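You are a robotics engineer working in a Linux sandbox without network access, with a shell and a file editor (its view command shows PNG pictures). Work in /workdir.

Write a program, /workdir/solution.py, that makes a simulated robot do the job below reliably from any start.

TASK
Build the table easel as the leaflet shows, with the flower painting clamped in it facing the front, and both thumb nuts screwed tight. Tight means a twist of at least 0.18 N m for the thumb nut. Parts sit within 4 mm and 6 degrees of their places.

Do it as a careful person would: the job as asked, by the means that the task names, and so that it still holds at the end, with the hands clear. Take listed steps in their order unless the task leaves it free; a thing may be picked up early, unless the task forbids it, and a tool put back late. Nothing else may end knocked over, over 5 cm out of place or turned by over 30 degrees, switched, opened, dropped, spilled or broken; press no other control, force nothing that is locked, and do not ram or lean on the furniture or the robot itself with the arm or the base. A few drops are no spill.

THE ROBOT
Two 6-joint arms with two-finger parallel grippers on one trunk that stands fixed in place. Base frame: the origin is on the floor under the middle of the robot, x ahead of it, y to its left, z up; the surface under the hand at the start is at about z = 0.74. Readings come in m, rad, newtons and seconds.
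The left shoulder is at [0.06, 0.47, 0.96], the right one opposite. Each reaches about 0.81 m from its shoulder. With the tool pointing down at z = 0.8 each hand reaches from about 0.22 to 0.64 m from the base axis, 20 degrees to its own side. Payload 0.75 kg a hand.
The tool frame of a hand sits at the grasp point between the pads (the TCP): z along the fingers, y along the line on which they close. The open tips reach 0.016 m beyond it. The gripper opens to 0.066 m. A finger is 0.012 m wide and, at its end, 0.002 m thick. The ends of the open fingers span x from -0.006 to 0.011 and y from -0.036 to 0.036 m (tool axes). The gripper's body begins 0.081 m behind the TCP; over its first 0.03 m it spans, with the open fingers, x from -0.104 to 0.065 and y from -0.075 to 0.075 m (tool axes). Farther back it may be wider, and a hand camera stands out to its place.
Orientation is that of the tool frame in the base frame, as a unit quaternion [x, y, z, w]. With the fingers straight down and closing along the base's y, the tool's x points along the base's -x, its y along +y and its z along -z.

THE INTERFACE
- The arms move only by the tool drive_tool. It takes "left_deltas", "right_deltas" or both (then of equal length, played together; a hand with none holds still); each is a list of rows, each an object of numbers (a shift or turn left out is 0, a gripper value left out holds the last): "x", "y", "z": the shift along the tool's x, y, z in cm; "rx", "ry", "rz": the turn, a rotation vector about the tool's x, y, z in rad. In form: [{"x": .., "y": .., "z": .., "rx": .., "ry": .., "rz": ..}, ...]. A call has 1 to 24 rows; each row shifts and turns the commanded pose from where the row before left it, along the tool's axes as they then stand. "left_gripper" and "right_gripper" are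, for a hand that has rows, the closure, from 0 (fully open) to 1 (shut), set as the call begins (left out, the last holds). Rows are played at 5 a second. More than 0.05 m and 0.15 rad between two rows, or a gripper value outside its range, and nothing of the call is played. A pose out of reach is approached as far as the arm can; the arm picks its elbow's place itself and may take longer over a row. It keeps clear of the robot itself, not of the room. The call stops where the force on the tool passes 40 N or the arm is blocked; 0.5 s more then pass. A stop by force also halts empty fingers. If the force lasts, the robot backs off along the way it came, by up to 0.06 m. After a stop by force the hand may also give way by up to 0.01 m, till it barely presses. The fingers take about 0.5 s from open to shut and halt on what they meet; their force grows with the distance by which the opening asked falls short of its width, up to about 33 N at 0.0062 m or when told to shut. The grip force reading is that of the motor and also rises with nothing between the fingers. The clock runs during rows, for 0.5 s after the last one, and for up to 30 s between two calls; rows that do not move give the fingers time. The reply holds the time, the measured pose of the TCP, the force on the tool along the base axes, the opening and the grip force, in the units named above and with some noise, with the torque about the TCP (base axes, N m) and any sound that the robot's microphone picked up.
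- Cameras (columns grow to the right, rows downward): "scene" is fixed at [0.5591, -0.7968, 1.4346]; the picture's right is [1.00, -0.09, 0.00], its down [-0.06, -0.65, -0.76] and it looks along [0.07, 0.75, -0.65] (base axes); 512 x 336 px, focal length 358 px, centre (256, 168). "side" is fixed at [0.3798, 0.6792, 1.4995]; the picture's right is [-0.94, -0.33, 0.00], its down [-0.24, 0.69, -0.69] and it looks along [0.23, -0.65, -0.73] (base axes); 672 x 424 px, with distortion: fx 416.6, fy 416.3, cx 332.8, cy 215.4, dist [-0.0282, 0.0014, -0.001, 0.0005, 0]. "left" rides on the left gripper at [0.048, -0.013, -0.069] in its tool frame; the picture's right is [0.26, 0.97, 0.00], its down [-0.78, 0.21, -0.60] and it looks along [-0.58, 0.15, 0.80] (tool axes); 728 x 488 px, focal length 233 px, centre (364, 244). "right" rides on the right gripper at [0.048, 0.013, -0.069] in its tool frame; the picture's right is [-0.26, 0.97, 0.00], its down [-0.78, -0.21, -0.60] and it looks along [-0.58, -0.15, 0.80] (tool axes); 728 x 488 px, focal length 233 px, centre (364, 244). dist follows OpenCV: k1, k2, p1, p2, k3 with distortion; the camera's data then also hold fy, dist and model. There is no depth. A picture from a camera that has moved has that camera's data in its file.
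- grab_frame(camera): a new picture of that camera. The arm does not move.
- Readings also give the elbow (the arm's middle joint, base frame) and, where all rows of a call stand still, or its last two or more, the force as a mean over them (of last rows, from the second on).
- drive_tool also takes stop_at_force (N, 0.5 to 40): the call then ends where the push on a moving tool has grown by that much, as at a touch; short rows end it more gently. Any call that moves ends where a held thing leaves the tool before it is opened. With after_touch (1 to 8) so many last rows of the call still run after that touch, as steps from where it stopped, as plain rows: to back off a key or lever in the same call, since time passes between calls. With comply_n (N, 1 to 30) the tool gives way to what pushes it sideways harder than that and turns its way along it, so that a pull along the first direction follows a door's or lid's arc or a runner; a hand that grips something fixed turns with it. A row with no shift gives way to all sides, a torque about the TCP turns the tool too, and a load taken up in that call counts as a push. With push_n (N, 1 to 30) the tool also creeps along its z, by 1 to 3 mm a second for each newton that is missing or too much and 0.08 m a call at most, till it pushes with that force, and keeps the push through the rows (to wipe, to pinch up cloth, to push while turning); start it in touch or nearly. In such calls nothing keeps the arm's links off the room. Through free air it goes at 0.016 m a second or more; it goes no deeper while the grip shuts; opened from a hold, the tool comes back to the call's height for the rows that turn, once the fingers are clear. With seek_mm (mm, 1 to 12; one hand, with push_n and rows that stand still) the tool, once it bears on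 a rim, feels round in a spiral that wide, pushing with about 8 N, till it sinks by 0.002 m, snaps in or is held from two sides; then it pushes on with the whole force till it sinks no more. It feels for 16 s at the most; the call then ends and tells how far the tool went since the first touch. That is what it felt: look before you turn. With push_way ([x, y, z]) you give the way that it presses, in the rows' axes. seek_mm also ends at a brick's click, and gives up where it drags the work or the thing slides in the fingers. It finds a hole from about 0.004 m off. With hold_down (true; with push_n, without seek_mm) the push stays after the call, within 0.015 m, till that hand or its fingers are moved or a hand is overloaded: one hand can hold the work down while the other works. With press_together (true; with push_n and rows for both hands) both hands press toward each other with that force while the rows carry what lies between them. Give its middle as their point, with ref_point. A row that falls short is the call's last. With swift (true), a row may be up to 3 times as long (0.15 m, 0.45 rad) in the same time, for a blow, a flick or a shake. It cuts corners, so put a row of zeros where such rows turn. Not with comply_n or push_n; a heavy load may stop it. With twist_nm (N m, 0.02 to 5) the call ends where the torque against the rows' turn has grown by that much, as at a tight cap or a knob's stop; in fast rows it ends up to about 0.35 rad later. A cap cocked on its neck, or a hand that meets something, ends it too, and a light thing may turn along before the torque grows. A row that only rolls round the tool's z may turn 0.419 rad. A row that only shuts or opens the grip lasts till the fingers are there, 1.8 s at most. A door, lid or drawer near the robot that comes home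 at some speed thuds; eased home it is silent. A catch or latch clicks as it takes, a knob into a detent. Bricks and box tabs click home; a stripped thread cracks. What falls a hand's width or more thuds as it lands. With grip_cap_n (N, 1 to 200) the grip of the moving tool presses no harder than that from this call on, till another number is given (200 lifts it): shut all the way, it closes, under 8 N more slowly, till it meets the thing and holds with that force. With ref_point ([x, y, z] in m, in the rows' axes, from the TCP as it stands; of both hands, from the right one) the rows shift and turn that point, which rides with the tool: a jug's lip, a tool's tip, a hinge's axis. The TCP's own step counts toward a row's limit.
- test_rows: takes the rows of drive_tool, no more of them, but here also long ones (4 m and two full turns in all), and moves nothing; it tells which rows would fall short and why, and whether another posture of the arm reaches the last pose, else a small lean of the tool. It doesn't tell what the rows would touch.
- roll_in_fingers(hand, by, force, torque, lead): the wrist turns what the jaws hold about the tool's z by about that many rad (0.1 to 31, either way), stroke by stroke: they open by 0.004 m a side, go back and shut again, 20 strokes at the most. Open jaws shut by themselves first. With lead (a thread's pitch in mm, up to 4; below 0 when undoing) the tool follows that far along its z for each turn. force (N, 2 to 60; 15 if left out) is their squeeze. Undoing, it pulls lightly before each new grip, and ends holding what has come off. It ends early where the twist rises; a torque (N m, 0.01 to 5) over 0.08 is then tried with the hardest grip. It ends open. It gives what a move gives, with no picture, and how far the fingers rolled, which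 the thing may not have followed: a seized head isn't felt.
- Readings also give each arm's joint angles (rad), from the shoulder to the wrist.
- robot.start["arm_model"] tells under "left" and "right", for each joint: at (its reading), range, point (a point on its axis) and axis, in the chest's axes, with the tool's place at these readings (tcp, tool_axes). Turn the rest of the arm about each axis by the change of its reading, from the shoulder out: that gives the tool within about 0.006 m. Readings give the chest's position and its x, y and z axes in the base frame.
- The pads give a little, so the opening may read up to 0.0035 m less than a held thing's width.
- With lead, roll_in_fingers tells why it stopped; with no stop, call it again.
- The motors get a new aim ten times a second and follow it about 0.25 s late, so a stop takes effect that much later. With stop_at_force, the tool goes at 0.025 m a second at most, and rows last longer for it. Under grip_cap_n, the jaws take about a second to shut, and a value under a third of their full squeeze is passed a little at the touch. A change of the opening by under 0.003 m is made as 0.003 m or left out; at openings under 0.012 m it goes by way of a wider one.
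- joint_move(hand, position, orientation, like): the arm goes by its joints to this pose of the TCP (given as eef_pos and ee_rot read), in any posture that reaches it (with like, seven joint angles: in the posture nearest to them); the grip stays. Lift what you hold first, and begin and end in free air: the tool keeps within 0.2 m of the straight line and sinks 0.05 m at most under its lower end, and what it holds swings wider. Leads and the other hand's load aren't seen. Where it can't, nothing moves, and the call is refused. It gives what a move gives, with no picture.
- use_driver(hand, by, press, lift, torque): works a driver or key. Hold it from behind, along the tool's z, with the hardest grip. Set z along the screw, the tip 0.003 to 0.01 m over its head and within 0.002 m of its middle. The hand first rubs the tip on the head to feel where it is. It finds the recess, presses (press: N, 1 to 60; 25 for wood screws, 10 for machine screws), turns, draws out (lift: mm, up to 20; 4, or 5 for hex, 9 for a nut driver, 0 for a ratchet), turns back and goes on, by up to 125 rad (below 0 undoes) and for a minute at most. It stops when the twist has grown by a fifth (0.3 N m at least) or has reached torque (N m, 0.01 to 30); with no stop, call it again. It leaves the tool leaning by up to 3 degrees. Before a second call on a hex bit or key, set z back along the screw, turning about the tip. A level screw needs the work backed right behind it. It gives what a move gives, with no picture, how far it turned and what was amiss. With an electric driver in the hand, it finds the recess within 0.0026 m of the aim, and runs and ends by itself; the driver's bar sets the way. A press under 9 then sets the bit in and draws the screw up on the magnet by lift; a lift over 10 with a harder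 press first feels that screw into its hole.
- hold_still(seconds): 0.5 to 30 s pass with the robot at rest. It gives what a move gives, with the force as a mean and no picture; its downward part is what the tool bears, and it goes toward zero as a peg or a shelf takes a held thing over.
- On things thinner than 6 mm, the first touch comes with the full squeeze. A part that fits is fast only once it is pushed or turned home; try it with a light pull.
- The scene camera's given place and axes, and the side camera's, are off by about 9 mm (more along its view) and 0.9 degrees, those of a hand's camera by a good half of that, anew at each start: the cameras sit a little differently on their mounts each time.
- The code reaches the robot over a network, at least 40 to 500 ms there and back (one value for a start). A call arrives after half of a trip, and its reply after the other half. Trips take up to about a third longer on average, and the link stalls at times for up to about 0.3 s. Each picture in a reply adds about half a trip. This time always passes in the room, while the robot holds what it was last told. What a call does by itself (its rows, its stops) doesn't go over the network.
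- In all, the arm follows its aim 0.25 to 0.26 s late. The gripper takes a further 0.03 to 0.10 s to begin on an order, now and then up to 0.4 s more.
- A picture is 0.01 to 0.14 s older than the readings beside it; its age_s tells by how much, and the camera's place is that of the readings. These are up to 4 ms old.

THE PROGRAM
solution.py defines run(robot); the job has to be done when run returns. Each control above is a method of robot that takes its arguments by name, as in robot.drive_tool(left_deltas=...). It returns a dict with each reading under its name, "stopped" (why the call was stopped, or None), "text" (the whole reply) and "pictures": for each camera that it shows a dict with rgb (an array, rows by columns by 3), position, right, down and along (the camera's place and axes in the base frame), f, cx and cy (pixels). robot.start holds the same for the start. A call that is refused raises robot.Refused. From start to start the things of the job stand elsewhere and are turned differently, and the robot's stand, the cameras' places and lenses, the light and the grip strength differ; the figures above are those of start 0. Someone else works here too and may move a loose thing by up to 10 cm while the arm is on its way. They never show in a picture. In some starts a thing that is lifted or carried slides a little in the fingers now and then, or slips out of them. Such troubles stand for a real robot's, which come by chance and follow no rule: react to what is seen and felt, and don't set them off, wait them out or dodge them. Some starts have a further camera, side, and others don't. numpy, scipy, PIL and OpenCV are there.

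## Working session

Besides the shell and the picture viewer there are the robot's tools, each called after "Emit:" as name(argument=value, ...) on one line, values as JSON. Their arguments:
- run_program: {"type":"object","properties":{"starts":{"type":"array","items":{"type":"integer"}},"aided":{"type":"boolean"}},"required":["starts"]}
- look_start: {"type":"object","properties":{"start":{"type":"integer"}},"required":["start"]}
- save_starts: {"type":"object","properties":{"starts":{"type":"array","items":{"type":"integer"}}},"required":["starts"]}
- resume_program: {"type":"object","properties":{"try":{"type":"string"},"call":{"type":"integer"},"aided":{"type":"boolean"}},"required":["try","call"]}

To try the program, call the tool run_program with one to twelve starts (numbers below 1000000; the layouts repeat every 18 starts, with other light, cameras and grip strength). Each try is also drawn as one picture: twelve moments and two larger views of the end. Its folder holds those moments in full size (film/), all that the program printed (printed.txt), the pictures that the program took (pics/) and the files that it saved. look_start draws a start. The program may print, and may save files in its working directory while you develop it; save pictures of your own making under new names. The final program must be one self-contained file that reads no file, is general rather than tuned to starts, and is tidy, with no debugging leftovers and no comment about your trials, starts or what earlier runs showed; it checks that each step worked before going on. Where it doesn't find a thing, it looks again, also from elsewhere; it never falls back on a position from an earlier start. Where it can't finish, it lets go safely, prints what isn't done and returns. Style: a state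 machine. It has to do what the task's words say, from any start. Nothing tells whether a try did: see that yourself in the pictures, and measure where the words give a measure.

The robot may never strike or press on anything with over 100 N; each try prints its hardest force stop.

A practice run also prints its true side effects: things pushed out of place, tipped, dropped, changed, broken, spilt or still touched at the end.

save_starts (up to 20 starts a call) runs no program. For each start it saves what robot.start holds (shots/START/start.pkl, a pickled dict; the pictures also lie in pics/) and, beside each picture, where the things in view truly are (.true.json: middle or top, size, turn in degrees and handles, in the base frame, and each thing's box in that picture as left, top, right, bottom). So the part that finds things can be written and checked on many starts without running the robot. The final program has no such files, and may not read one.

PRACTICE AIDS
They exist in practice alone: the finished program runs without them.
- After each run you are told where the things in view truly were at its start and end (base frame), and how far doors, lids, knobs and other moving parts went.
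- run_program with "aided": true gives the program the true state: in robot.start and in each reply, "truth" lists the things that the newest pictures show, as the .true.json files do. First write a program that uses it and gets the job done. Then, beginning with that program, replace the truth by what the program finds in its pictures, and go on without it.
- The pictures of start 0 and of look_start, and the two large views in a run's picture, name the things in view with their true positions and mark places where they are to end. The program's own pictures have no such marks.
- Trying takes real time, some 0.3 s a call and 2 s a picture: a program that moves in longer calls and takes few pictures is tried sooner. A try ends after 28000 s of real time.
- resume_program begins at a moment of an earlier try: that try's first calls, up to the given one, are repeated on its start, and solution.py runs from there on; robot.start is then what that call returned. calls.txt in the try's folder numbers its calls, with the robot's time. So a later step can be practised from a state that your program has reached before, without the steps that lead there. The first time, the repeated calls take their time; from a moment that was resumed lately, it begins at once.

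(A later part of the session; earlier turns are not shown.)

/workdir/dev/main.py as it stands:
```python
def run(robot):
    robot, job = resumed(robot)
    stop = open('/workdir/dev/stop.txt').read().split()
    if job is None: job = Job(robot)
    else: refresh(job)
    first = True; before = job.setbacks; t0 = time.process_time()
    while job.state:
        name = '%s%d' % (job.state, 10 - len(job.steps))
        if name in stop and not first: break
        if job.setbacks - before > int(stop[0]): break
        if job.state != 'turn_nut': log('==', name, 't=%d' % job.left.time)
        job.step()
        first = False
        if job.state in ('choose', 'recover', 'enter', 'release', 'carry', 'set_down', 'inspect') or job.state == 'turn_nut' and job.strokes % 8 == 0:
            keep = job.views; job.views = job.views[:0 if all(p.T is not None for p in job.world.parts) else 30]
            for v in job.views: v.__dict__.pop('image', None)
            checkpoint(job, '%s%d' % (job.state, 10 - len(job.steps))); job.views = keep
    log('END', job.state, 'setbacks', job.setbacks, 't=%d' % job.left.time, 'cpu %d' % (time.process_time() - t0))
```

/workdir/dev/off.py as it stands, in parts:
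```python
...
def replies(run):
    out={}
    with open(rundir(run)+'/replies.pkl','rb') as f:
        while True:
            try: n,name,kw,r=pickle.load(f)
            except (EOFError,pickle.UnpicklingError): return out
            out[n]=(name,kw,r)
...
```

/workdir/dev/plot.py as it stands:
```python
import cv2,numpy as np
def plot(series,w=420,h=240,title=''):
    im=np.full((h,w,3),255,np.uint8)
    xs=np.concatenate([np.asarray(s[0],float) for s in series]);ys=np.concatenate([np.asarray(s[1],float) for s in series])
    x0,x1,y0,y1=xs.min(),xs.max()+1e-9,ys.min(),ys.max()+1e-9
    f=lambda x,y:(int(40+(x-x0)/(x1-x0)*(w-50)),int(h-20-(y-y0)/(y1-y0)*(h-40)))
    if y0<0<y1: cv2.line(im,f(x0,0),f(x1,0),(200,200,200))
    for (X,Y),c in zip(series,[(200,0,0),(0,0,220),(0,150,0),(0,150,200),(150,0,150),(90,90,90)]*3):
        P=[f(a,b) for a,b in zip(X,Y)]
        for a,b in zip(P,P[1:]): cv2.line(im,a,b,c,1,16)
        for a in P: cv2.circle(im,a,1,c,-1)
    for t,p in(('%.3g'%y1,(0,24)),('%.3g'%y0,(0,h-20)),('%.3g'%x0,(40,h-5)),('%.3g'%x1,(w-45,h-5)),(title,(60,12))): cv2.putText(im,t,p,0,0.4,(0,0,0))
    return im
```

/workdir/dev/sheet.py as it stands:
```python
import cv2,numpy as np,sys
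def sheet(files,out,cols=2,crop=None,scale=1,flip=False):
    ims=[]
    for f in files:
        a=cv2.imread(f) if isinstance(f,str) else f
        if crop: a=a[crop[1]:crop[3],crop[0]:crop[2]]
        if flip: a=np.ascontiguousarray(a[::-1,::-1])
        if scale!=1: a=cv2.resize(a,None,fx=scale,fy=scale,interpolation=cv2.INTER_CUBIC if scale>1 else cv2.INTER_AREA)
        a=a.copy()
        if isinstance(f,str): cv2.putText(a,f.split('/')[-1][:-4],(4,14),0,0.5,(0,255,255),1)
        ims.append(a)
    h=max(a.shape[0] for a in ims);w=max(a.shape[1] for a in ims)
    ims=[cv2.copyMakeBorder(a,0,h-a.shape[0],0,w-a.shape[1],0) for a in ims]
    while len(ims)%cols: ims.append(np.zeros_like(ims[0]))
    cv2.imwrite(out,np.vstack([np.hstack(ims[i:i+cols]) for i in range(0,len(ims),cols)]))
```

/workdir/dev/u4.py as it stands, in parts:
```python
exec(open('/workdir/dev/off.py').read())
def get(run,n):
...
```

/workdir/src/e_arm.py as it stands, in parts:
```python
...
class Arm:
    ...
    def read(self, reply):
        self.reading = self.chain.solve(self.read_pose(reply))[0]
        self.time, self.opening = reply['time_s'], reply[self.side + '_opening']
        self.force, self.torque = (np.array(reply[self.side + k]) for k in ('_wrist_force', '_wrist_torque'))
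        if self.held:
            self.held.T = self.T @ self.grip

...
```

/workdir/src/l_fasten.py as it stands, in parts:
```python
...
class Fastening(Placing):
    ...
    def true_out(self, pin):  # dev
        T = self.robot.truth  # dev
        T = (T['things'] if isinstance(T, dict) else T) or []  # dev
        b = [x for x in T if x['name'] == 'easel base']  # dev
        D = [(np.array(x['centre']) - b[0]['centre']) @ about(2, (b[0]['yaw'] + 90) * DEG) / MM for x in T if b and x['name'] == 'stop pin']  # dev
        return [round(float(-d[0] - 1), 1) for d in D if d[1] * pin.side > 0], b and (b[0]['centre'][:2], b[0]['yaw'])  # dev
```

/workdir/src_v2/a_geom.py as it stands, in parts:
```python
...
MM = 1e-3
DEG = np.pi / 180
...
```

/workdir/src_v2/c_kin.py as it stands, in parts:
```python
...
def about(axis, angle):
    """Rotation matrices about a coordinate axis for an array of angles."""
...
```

```bash
cd /workdir; rm -rf src_v2; cp -r src src_v2; ls runs/045_start14 | grep -v "jpg\|cp_"; ls runs/045_start14/film | head -20; tail -3 runs/045_start14/calls.txt | cut -c1-200; for s in 16 14; do awk '/== enter4/{f=1} /== release4/{f=0} f' runs/045_start$s/log.txt | cut -c1-130 | sed 's/  */ /g' | awk 'NR<200 && (/TROUBLE|==|see/ || NR%2==0)' | head -58; done
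```

```text
calls.txt
film
film.png
log.txt
pics
printed.txt
replies.pkl
solution.py
00_0s.png
01_53s.png
02_157s.png
03_267s.png
04_417s.png
05_802s.png
06_995s.png
07_1363s.png
08_1681s.png
09_2073s.png
10_2830s.png
11_3037s.png
1362 3024.7 s grab_frame
1363 3035.1 s drive_tool
1364 3036.6 s drive_tool
[414] == enter4 t=837
[415] in 181.1 [ -0.9 0.3 180.1 -0. 0.1 -0.1] [ 0.7 -0.1 -0.6]
[417] in 168.1 [ 0.1 0.1 167. 0. 0. 0.1] [ 0.4 -1.2 0.5]
[419] in 160.9 [ -1. -0.4 158.9 0. 0.2 -0.1] [ 4.3 -3.5 -1.3]
[421] in 155.0 [ 0.4 -0.4 156.4 -0. -0.1 0. ] [ 4.1 -3. -0.8]
[423] in 148.6 [ 1.1 -0.2 151.2 -0.1 -0. 0.1] [-0.1 1.2 1.8]
[426] see [ 0.5 -0.7 149.7 -1.2 -0.4 -0.1] ba86/288 up69/157 up80/148 st82/44 st71/25 le82/385 50.6
[426] == insert4 t=849
[427] in 146.7 [ 0.6 -0. 149.4 -0.2 -0.2 0.3] [-4.1 4.4 0.5]
[429] in 142.2 [ 1. -0.8 148.6 -0.6 -0. 0.2] [1.3 0.8 2.9]
[431] in 139.9 [ 1.3 -0.9 145.9 -0.9 -0.1 0.3] [-0.1 0.9 2.2]
[433] in 137.3 [ 0.8 -0.9 145.3 -0.7 -0. 0.1] [-0.4 0.3 3.2]
[435] in 136.1 [ 0.8 -1.2 143.9 -0.7 -0. 0. ] [ 0.9 -0.3 2.9]
[438] see [ 0.5 -0.8 146.1 -2.6 0. 0. ] ba86/294 up68/173 up80/148 st85/44 st80/23 le80/378 50.6
[440] in 135.2 [ 1.4 -1.5 141.5 -0.7 0. 0.2] [-2.1 0.6 2.1]
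[442] in 132.8 [ 1.4 -1.3 140.6 -0.7 -0. 0.2] [0.6 1.8 2.5]
[445] see [ 1. -0.8 141.9 -2.1 0.3 0.3] ba86/302 up71/193 up79/155 st81/45 st84/22 le29/386 50.6
[447] in 131.9 [ 1.4 -0.4 139.6 -0.6 -0.2 0.3] [-0.2 1.7 3.8]
[450] see [ 0.5 -0.7 141.3 -2. 0. -0.1] ba85/304 up74/192 up74/154 st89/43 st76/27 le28/387 50.6
[452] in 131.2 [ 0.9 -1.4 138.8 -0.8 -0.1 0.1] [-0.1 1.7 5.8]
[454] in 130.2 [ 0.9 -1.1 138. -0.6 -0.3 0. ] [-1.5 2.6 3.7]
[457] see [ 1.7 -1.2 139.2 -1.4 -0.5 0.6] ba86/309 up70/202 up73/158 st91/44 st89/36 le23/390 50.6
[459] in 130.1 [ 2. -1.1 137.9 -0.7 0. 0.3] [-0.4 1.4 5.2]
[462] see [ 0.6 -0.9 140. -2.1 -0.1 -0.1] ba87/310 up72/195 up75/158 st76/44 st84/43 le27/383 50.6
[464] in 129.6 [ 0.8 -0.7 137.4 -0.5 -0. 0.1] [-4.2 4.3 3.1]
[467] see [ 0.7 -1. 139.4 -1.9 0. -0. ] ba86/314 up70/200 up76/156 st78/44 st81/46 le29/382 50.6
[469] in 128.9 [ 1.9 -1.7 136.6 -0.6 -0.2 0.1] [-0.1 2.5 7.6]
[472] see [ 1.1 -1. 138.3 -2. -0.5 0.1] ba86/316 up66/206 up70/161 st82/43 st74/51 le23/393 50.6
[474] in 128.5 [ 1.8 -0.7 136.2 -0.6 -0.1 0.2] [-5.2 4.5 5.7]
[477] see [ 0.6 -0.9 138.4 -2.1 -0.1 -0.1] ba87/327 up68/199 up66/169 st82/44 st67/55 le29/391 50.6
[479] in 128.0 [ 0.5 -0.7 136. -0.6 -0.2 0.1] [-6.6 5.9 2.3]
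[482] see [ 0.4 -0.4 136.8 -1.1 -0.2 -0.2] ba87/329 up66/207 up67/176 st76/39 st63/54 le25/390 50.6
[484] in 128.0 [ 0. -0.7 135.6 -0.5 -0. 0.1] [-5.4 3.8 4.7]
[487] see [ 0.7 -0.7 137.6 -1.9 -0. 0. ] ba86/335 up66/207 up65/166 st87/37 st74/56 le29/386 50.6
[489] in 127.6 [ 1.5 -0.2 135.4 -0.5 -0.2 0.1] [-1.8 2. 5.4]
[492] see [ 0.8 -0.8 136.4 -1.2 -0.3 0.1] ba85/342 up69/216 up64/180 st79/31 st73/54 le31/392 50.6
[494] in 128.0 [ 0.7 -0.6 135.7 -0.8 -0.4 -0.1] [-5.1 4.9 1.8]
[496] in 127.0 [ 0.9 -1. 134.9 -0.8 -0.2 0.1] [-0.7 1.3 6.8]
[498] in 126.3 [ 0.7 -1. 134. -0.5 -0.1 0. ] [-1.7 1.5 5.8]
[501] see [ 0.8 -1.1 137.1 -2.6 -0.5 0.1] ba85/341 up70/217 up76/160 st80/32 st74/56 le82/386 50.6
[503] in 124.0 [ 0.4 -0.2 126.5 0. 0.1 0. ] [ 4.9 -3.2 1.4]
[505] in 115.9 [ 0.6 -0.4 123.7 -0.5 -0.1 0.1] [ 3.9 -1.9 4.3]
[508] see [ 0.7 -1.1 125. -1.5 -0.1 -0. ] ba84/326 up72/272 up77/202 st73/27 st70/54 le78/367 50.6
[510] in 115.8 [ 0.6 -0.6 123.4 -0.6 -0.3 0. ] [-4.4 5.3 4.1]
[512] in 115.1 [ 0.7 -1.2 123. -0.8 -0.3 0.1] [-1. 1.6 9.2]
[514] see [ 0.8 -1.1 124.2 -1.6 -0.3 0.1] ba83/326 up70/278 up69/201 st83/27 st67/52 le78/367 50.6
[515] in 116.2 [ 0.6 -0.5 122.9 -0.8 -0.2 -0. ] [-5.2 5.6 2.9]
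[517] in 114.6 [ 0.5 -0.7 122.7 -0.8 -0.2 -0. ] [-5. 5.9 2.6]
[519] see [ 0.8 -1. 123.6 -1.5 -0.3 0.1] ba85/324 up68/271 up69/203 st83/27 st73/54 le77/369 50.6
[520] in 115.6 [ 0.9 -0.8 122.3 -0.7 -0.3 -0. ] [-5.6 5.4 1.3]
[522] in 113.8 [ 0.8 -1.5 121.6 -0.8 -0.3 0.1] [-0.1 2.7 7. ]
[525] see [ 0.8 -1. 122.6 -1.5 -0.2 0. ] ba84/336 up68/274 up68/209 st73/27 st71/53 le78/368 50.6
[527] in 113.1 [ 0.7 -0.8 121. -0.6 -0.3 -0.1] [-3. 3.1 4.1]
[530] see [ 0.8 -1. 122.1 -1.5 -0.3 0. ] ba84/345 up66/272 up68/216 st83/27 st74/52 le78/368 50.6
[532] in 112.9 [ 0.6 -0.8 120.3 -0.6 -0.2 -0.1] [-4. 4.9 3.5]
[534] in 111.9 [ 0.5 -0.8 119.4 -0.6 -0.3 -0.1] [ 3.9 -2.3 4.7]
[536] in 111.2 [ 0.8 -0.9 119. -0.7 -0.3 0.1] [-5.3 5.8 2.3]
[538] see [ 0.8 -1.1 120.7 -1.7 -0.4 0. ] ba82/362 up69/271 up68/218 st86/27 st74/51 le79/366 50.6
[451] == enter4 t=976
[452] in 180.9 [ -0.4 -0.7 181.5 0.1 -0.5 -0.4] [ 3.8 -1.6 -1.7]
[454] in 169.9 [ 0.6 -0.1 174.5 -0.5 -0. 0.3] [-3. 1.4 1.6]
[456] in 169.0 [ 0.5 -0.1 170.9 -0.1 0.2 0.3] [-1.3 0.5 1.6]
[458] in 165.0 [ 0.8 -1. 167.5 -0.2 -0.2 0. ] [ 0.2 -0.3 3.5]
[460] in 162.8 [ 1.3 -0.2 162.8 -0.1 0. 0.1] [-0.6 -0.4 2.4]
[462] in 159.6 [ 1.2 0.3 160.4 -0. 0.2 0.2] [ 3. -2. -0.4]
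[464] in 154.9 [ 0.8 0.3 155.9 -0.1 0.1 0.2] [1.9 0.1 2.7]
[466] in 151.6 [ 0.9 -0.1 154.7 -0.2 0.2 0.1] [1.7 1.3 2. ]
[468] in 145.1 [ 0.6 -0.5 148.8 -0.4 0.1 0. ] [2.5 0.4 3.6]
[470] see [ 0.7 -0. 149. -1.2 -0.8 -0.1] ba91/254 up77/122 up76/155 st81/50 st84/22 le13/357 50.7
[470] == insert4 t=998
[472] in 140.6 [ 0.5 0.3 141.7 -0. 0. -0.1] [-1.4 0.1 2.4]
[474] in 133.3 [ 1.3 -0.8 141.2 -0.6 -0.1 0.2] [-0.8 2.8 6.2]
[477] see [ 1.5 -0.6 142.1 -1.5 -0.5 0.5] ba90/261 up75/139 up73/161 st92/48 st76/22 le19/347 50.6
[479] in 132.1 [ 2.8 -1. 140.4 -0.7 -0.5 0.2] [-0.8 2.1 6. ]
[482] see [ 2. -0.2 141. -1.2 0.1 1. ] ba88/265 up74/147 up68/166 st82/49 st88/22 le16/337 50.6
[484] in 131.5 [ 2.8 -1.1 140.1 -0.8 -0.3 0.3] [-3.3 3.3 7.7]
[487] see [ 2.1 -1.5 140.3 -0.5 0.4 1. ] ba86/266 up69/157 up68/175 st78/49 st76/23 le12/333 50.6
[489] TROUBLE the ledge sticks 141 mm short of its place
[489] == recover4 t=1017
[490] in 147.0 [ 1.9 1.1 140.8 0.5 0.4 0.6] [ 1.9 0.9 -3.6]
[492] in 147.7 [ 1.7 1.6 141.9 0.7 0.2 0. ] [-1.5 1.6 -3.8]
[494] in 148.7 [ 0.8 0.8 143.5 0.5 0.1 0.1] [ 0. -0.8 -2. ]
[496] in 150.0 [ -0.1 0.7 144.4 0.4 0.1 -0. ] [ 1.1 0.1 -3.2]
[498] in 150.8 [ -0.2 0.3 144.9 0.4 0.1 -0.1] [ 3. -0.9 -2.4]
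[500] in 151.2 [ -0.9 1.4 145.3 0.7 0.2 -0.3] [ 1.1 0.3 -2.6]
[502] in 151.4 [ -2.1 1.3 146.2 0.6 0.3 -0.5] [-0.5 -0.4 -3.6]
[504] in 152.6 [ -2.2 0.9 146.9 0.7 0.3 -0.3] [ 0. -0.1 -3.5]
[506] in 153.4 [ -2.4 0.2 149.5 0.5 0.2 -0.6] [-0.1 -0.1 -2.6]
[508] in 156.1 [ -1.7 0.2 150.8 0.4 0. -0.4] [ 0.5 -1.5 -3.1]
[510] in 157.2 [ -1.7 -0. 151.7 0.3 -0. -0.5] [-0.1 -1. -3.2]
[512] in 158.1 [ -1.5 0. 152.3 0.4 -0. -0.4] [ 1. -0.7 -3.7]
[514] in 158.9 [ -1.3 0.6 153.5 0.6 -0.3 -0.3] [ 1.8 -0.2 -3.6]
[516] in 160.6 [ -1.5 0.3 154.9 0.5 0. -0.2] [ 1.4 -1.1 -3.2]
[518] in 160.7 [ -1.8 -0. 157. 0.5 0.1 -0.2] [ 0.6 0.3 -2.5]
[520] in 162.9 [ -2.2 0.1 158.4 0.7 0.1 -0.5] [-0.1 0.2 -2.8]
[522] in 163.1 [ -1.1 0.1 157.8 0.6 -0.2 -0.3] [ 1.8 -1.3 -2.2]
[524] in 163.4 [ -0.2 -0. 160. 0.3 -0.1 -0.1] [ 2.9 -1.4 -2.4]
[526] in 163.7 [ -2.2 0.3 159.9 0.4 -0.1 -0.5] [ 2.4 -1.8 -0.8]
[528] in 166.6 [ -1.5 0.2 161.4 0.6 -0.1 -0.4] [-0.3 -0.2 -3.6]
[529] TROUBLE the ledge does not come back out
[529] == recover4 t=1061
```

```bash
cd /workdir && python - <<'EOF'
import cv2,numpy as np
fs=['runs/045_start14/0470_see.jpg','runs/045_start16/0467_see.jpg']
im=np.vstack([cv2.imread(f) for f in fs]); print(im.shape)
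cv2.imwrite('v/a.png',cv2.resize(im,None,fx=0.5,fy=0.5,interpolation=cv2.INTER_AREA))
EOF
sed -n '/== take4/,/== enter4/p' runs/045_start14/log.txt | cut -c1-140 | sed 's/  */ /g' | grep -v "confirm\|== " | head -42
```

```text
(2880, 2880, 3)
[375] reach ledge 0.84 [-0. 0.1 0.1] [-1.6 -2.5 0.4 -0.3 -0.5 0.1]
[378] reach ledge 0.81 [-0.2 -0. 0. ] [-1. 0.1 -0.9 0.1 0.1 0.1]
[380] at grasp [-0.2 -0.5 -0.3 0.1 0.1 0.1]
[381] shut 50.6 21.0
[383] hold [0.78] 200 [ 0. -0. -0.3 -0.1 0. 0. ]
[384] set down ledge [512.5 295. 748. 0. 0. -0.1] 1.43
[395] spot ledge 1.02 [ 0.2 0.5 -0.1] 0.45
[396] plan ledge left 1.58 inf 0 [-7.5 84. 14. ] [ 0. 0.5 -0.9 1. -0. 0. 0. -0.9 -0.5]
[400] reach ledge 0.93 [-0.5 -1.5 -0.1] [ 0.1 -2.7 -0.1 0.2 0.5 0. ]
[402] reach ledge 0.66 [ 0.1 -0.4 -0.1] [ 0. -1.4 -0.6 0.1 0.2 0.1]
[403] at grasp [ 0.2 -0.6 -0. 0.1 0.2 -0.1]
[404] shut 50.6 21.0
[405] STOP drive_tool stopped in row 11 (left hand): the held thing left the tool; the commanded pose is now the measured one
[405] TROUBLE the ledge has left the fingers
[411] seek ledge [513.2 296.7 747.8] ba95 pa95 up83 le94 cl98 he98 ra130 th97 th84
[416] spot ledge 1.04 [-0.5 -0.1 -0.2] 0.27
[417] plan ledge left 1.84 inf 0 [-7.5 84. 14. ] [ 0. 0.6 -0.8 1. -0. 0. -0. -0.8 -0.6]
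[421] reach ledge 0.79 [-0.6 -0.7 -0.3] [-2. 0.1 -2.2 0.1 0.6 0.2]
[423] reach ledge 0.77 [ 0. -0.2 0.1] [ 0.2 0.1 0.1 -0.2 0. 0.2]
[424] at grasp [ 0.2 -0. 0. -0.2 -0.2 -0. ]
[425] shut 50.6 20.7
[427] hold [0.91] 200 [-0.3 -0.1 0.1 -0.2 -0. -0.1]
[429] glance 0.94 [-1.3 1.4 -1.6]
[429] carry 0.83 0 [-30.8 21.4 78.7 -42.8 41.6 57.2]
[437] hold [0.14, 0.55] 268 [-0.2 0.1 -0.2 0.2 11.4 -0.3]
[437] see [ 10. 9. 196.9 9.7 -0.3 -1.6] ba47/221 up26/180 up20/231 st21/39 st17/14 le13/346 50.6
[442] hold [0.38, 0.66] 285 [-0.1 -0. 0. -0.1 -6. 0.2]
[442] see [ -1.2 -4.7 196.9 -5.8 -0.7 1.3] ba83/200 up65/163 up66/282 st85/24 st80/22 le38/259 50.6
[448] see [ -0. -0.7 186.9 -0.1 -0.1 -0.7] ba83/215 up62/158 up69/252 st87/38 st72/22 le76/285 50.6
[450] see [ 0. -0.8 186.9 -0.1 -0.1 -0.7] ba87/216 up62/156 up69/253 st85/38 st72/22 le79/288 50.6
```

View /workdir/v/a.png

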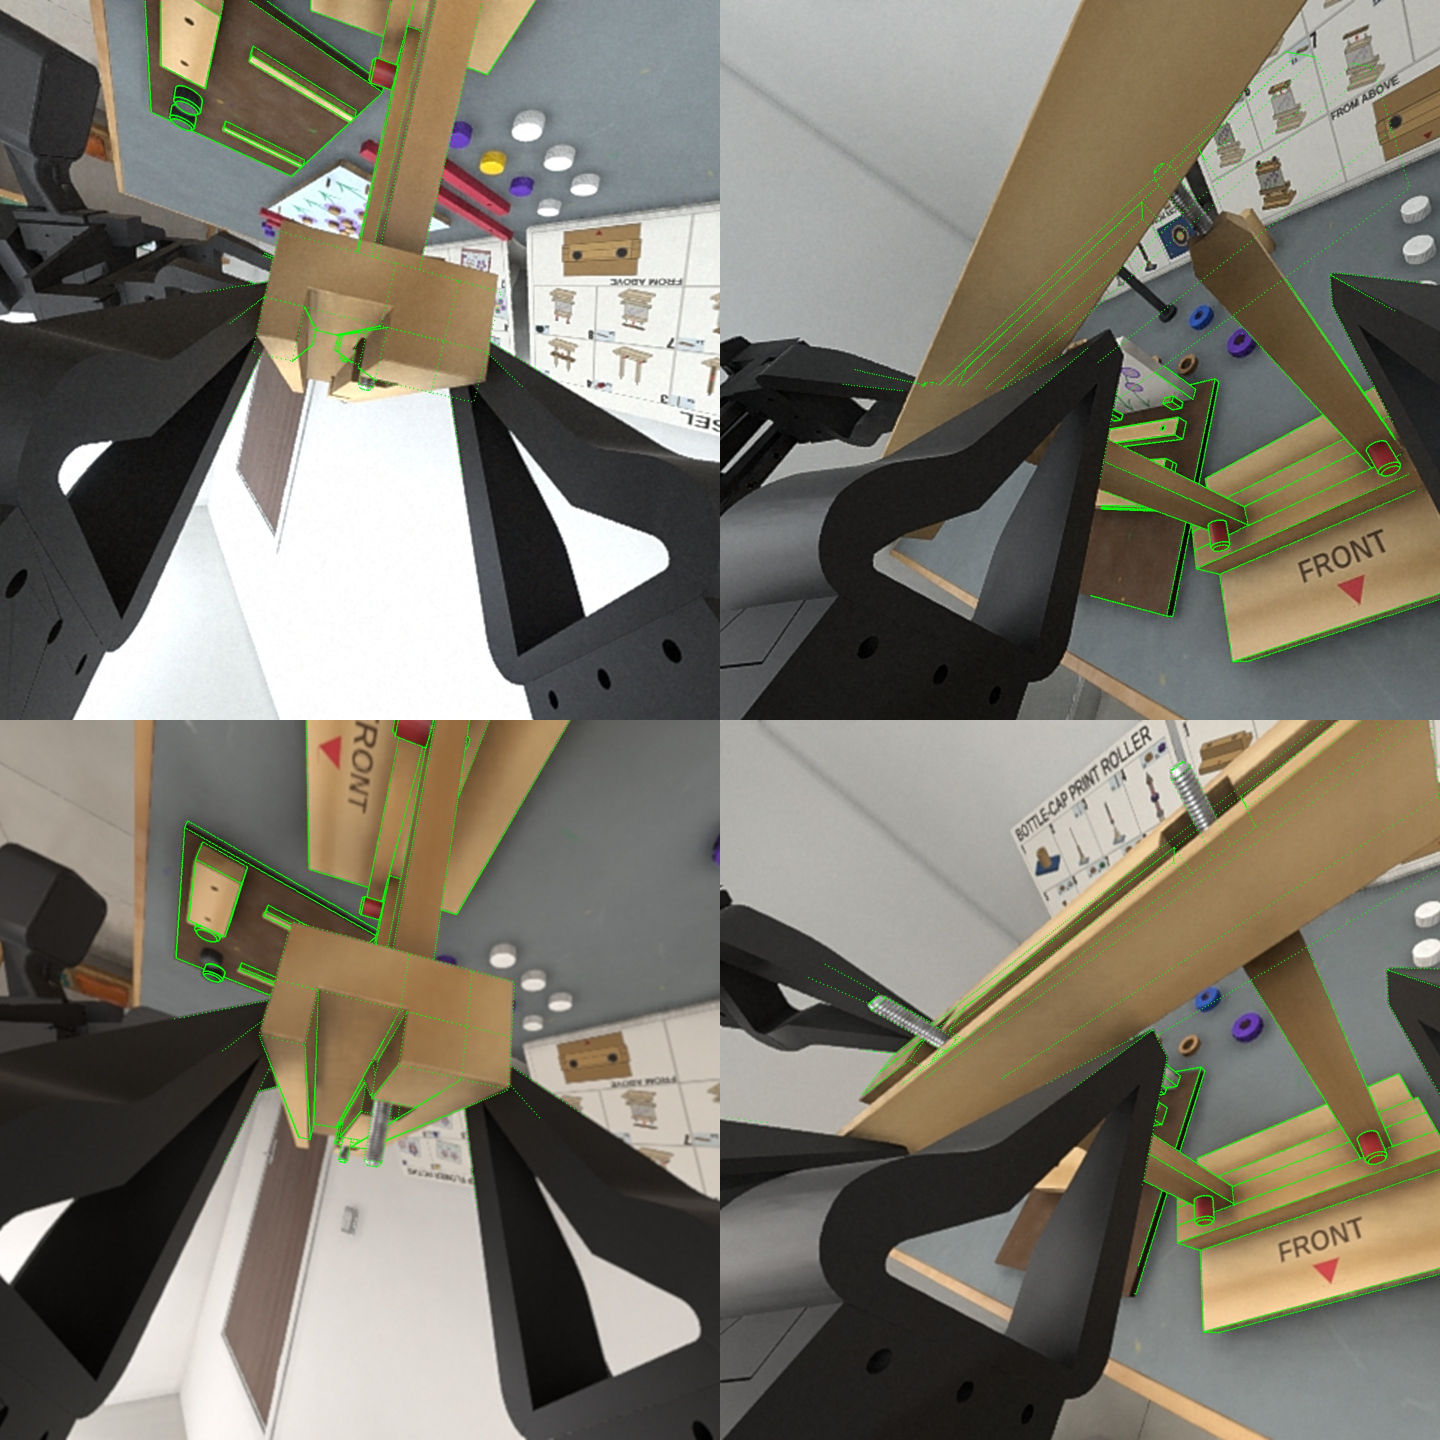

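```bash
cd /workdir && python - <<'EOF'
import cv2,numpy as np
im=cv2.imread('runs/045_start14/0450_see.jpg')
cv2.imwrite('v/a.png',cv2.resize(im,None,fx=0.5,fy=0.5,interpolation=cv2.INTER_AREA))
EOF
cat > dev/u6.py <<'EOF'
exec(open('/workdir/dev/off.py').read())
R=replies(sys.argv[1]); name=sys.argv[2].replace('_',' ')
for n in range(int(sys.argv[3]),int(sys.argv[4])):
    T=R[n][2].get('truth'); T=(T['things'] if isinstance(T,dict) else T) or []
    if R[n][0]!='grab_frame': continue
    b=[x for x in T if x['name']=='easel base']
    for x in T:
        if name in x['name']: print(n,x['centre'],x['yaw'],x['tilt'],b and ((np.array(x['centre'])-b[0]['centre'])@about(2,(b[0]['yaw']+90)*DEG)/MM,b[0]['yaw']))
EOF
python dev/u6.py 045_start14 ledge 425 490; sed -n '/^\[451\]/,/^\[461\]/p' runs/045_start14/log.txt | sed 's/  */ /g'
```

```text
427 [0.506, 0.3, 0.786] -90.0 1 []
429 [0.506, 0.3, 0.787] -90.0 1 []
435 [0.568, 0.016, 1.031] -65.0 10 (array([  5.7,   7.2, 253. ]), -64.0)
436 [0.568, 0.016, 1.031] -65.0 10 (array([  5.7,   7.2, 253. ]), -64.0)
437 [0.568, 0.016, 1.031] -65.0 10 (array([  5.7,   7.2, 253. ]), -64.0)
441 [0.562, 0.006, 1.03] -63.0 6 (array([ -4. ,  -3.6, 265. ]), -64.0)
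442 [0.562, 0.006, 1.03] -63.0 6 (array([ -4. ,  -3.6, 265. ]), -64.0)
447 [0.561, 0.01, 1.021] -65.0 0 (array([ -3.1,   0.4, 256. ]), -64.0)
448 [0.561, 0.01, 1.021] -65.0 0 (array([ -3.1,   0.4, 256. ]), -64.0)
449 [0.561, 0.01, 1.021] -65.0 0 (array([ -3.1,   0.4, 256. ]), -64.0)
450 [0.561, 0.01, 1.021] -65.0 0 (array([ -3.1,   0.4, 256. ]), -64.0)
469 [0.561, 0.013, 1.001] -63.0 13 (array([ -1.8,   3.1, 236. ]), -64.0)
470 [0.561, 0.013, 1.0] -63.0 13 (array([ -1.8,   3.1, 235. ]), -64.0)
476 [0.562, 0.013, 0.998] -63.0 17 (array([ -0.9,   2.7, 233. ]), -64.0)
477 [0.562, 0.013, 0.998] -63.0 17 (array([ -0.9,   2.7, 233. ]), -64.0)
481 [0.563, 0.013, 0.998] -63.0 17 (array([ -0. ,   2.2, 233. ]), -64.0)
482 [0.563, 0.013, 0.998] -63.0 17 (array([ -0. ,   2.2, 233. ]), -64.0)
486 [0.564, 0.013, 0.998] -64.0 17 (array([  0.9,   1.8, 233. ]), -64.0)
487 [0.564, 0.013, 0.998] -64.0 17 (array([  0.9,   1.8, 233. ]), -64.0)
[451] == enter4 t=976
[452] in 180.9 [ -0.4 -0.7 181.5 0.1 -0.5 -0.4] [ 3.8 -1.6 -1.7]
[453] in 175.5 [ 0.2 0.4 175.6 -0.3 -0.1 0.2] [-0.1 -1.1 -0.5]
[454] in 169.9 [ 0.6 -0.1 174.5 -0.5 -0. 0.3] [-3. 1.4 1.6]
[455] in 169.2 [ 0.6 -0.4 174.2 -0.5 -0.1 0.1] [-3. 1.4 1.3]
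[456] in 169.0 [ 0.5 -0.1 170.9 -0.1 0.2 0.3] [-1.3 0.5 1.6]
[457] in 166.8 [ 0.8 -0.7 168.3 -0.1 -0. 0.1] [-0.4 0.3 2.4]
[458] in 165.0 [ 0.8 -1. 167.5 -0.2 -0.2 0. ] [ 0.2 -0.3 3.5]
[459] in 164.5 [ 1.1 -0.6 165. -0.1 0. 0.4] [-0.4 0.8 2.3]
[460] in 162.8 [ 1.3 -0.2 162.8 -0.1 0. 0.1] [-0.6 -0.4 2.4]
[461] in 160.8 [ 1.7 -0.4 161.6 -0.3 0.2 0.2] [0.6 0.6 2.7]
```

View /workdir/v/a.png

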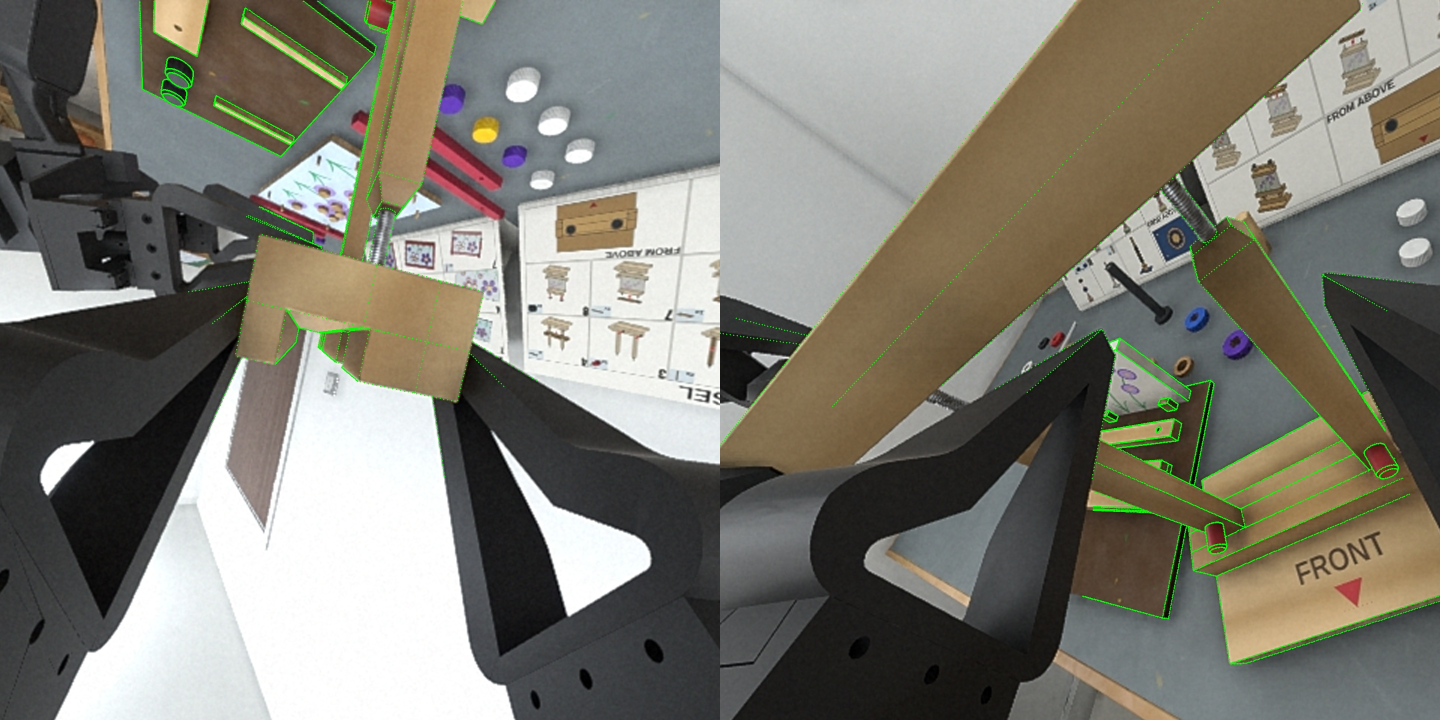

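```bash
cd /workdir && ls && wc -l src/*.py && cat dev/build.sh
```

```text
__pycache__
dev
pics
runs
shots
solution.py
src
src_old1
src_old2
src_v1
src_v2
start0
v
    79 src/a_geom.py
   100 src/b_shapes.py
    68 src/c_kin.py
   194 src/d_vision.py
   323 src/e_arm.py
   185 src/f_parts.py
   329 src/g_search.py
   189 src/h_look.py
   180 src/i_plan.py
    97 src/j_hands.py
   278 src/k_place.py
   177 src/l_fasten.py
   236 src/m_job.py
  2435 total
#!/bin/bash
# build.sh            -> final (lines ending in "# dev" removed)
# build.sh dev/main.py -> with harness
cd /workdir
if [ $# -gt 0 ]; then cat src/*.py dev/harness.py dev/draw.py "$@" > solution.py; else cat src/*.py | grep -v '# dev$' > solution.py; fi
python -m py_compile solution.py && wc -l solution.py
```

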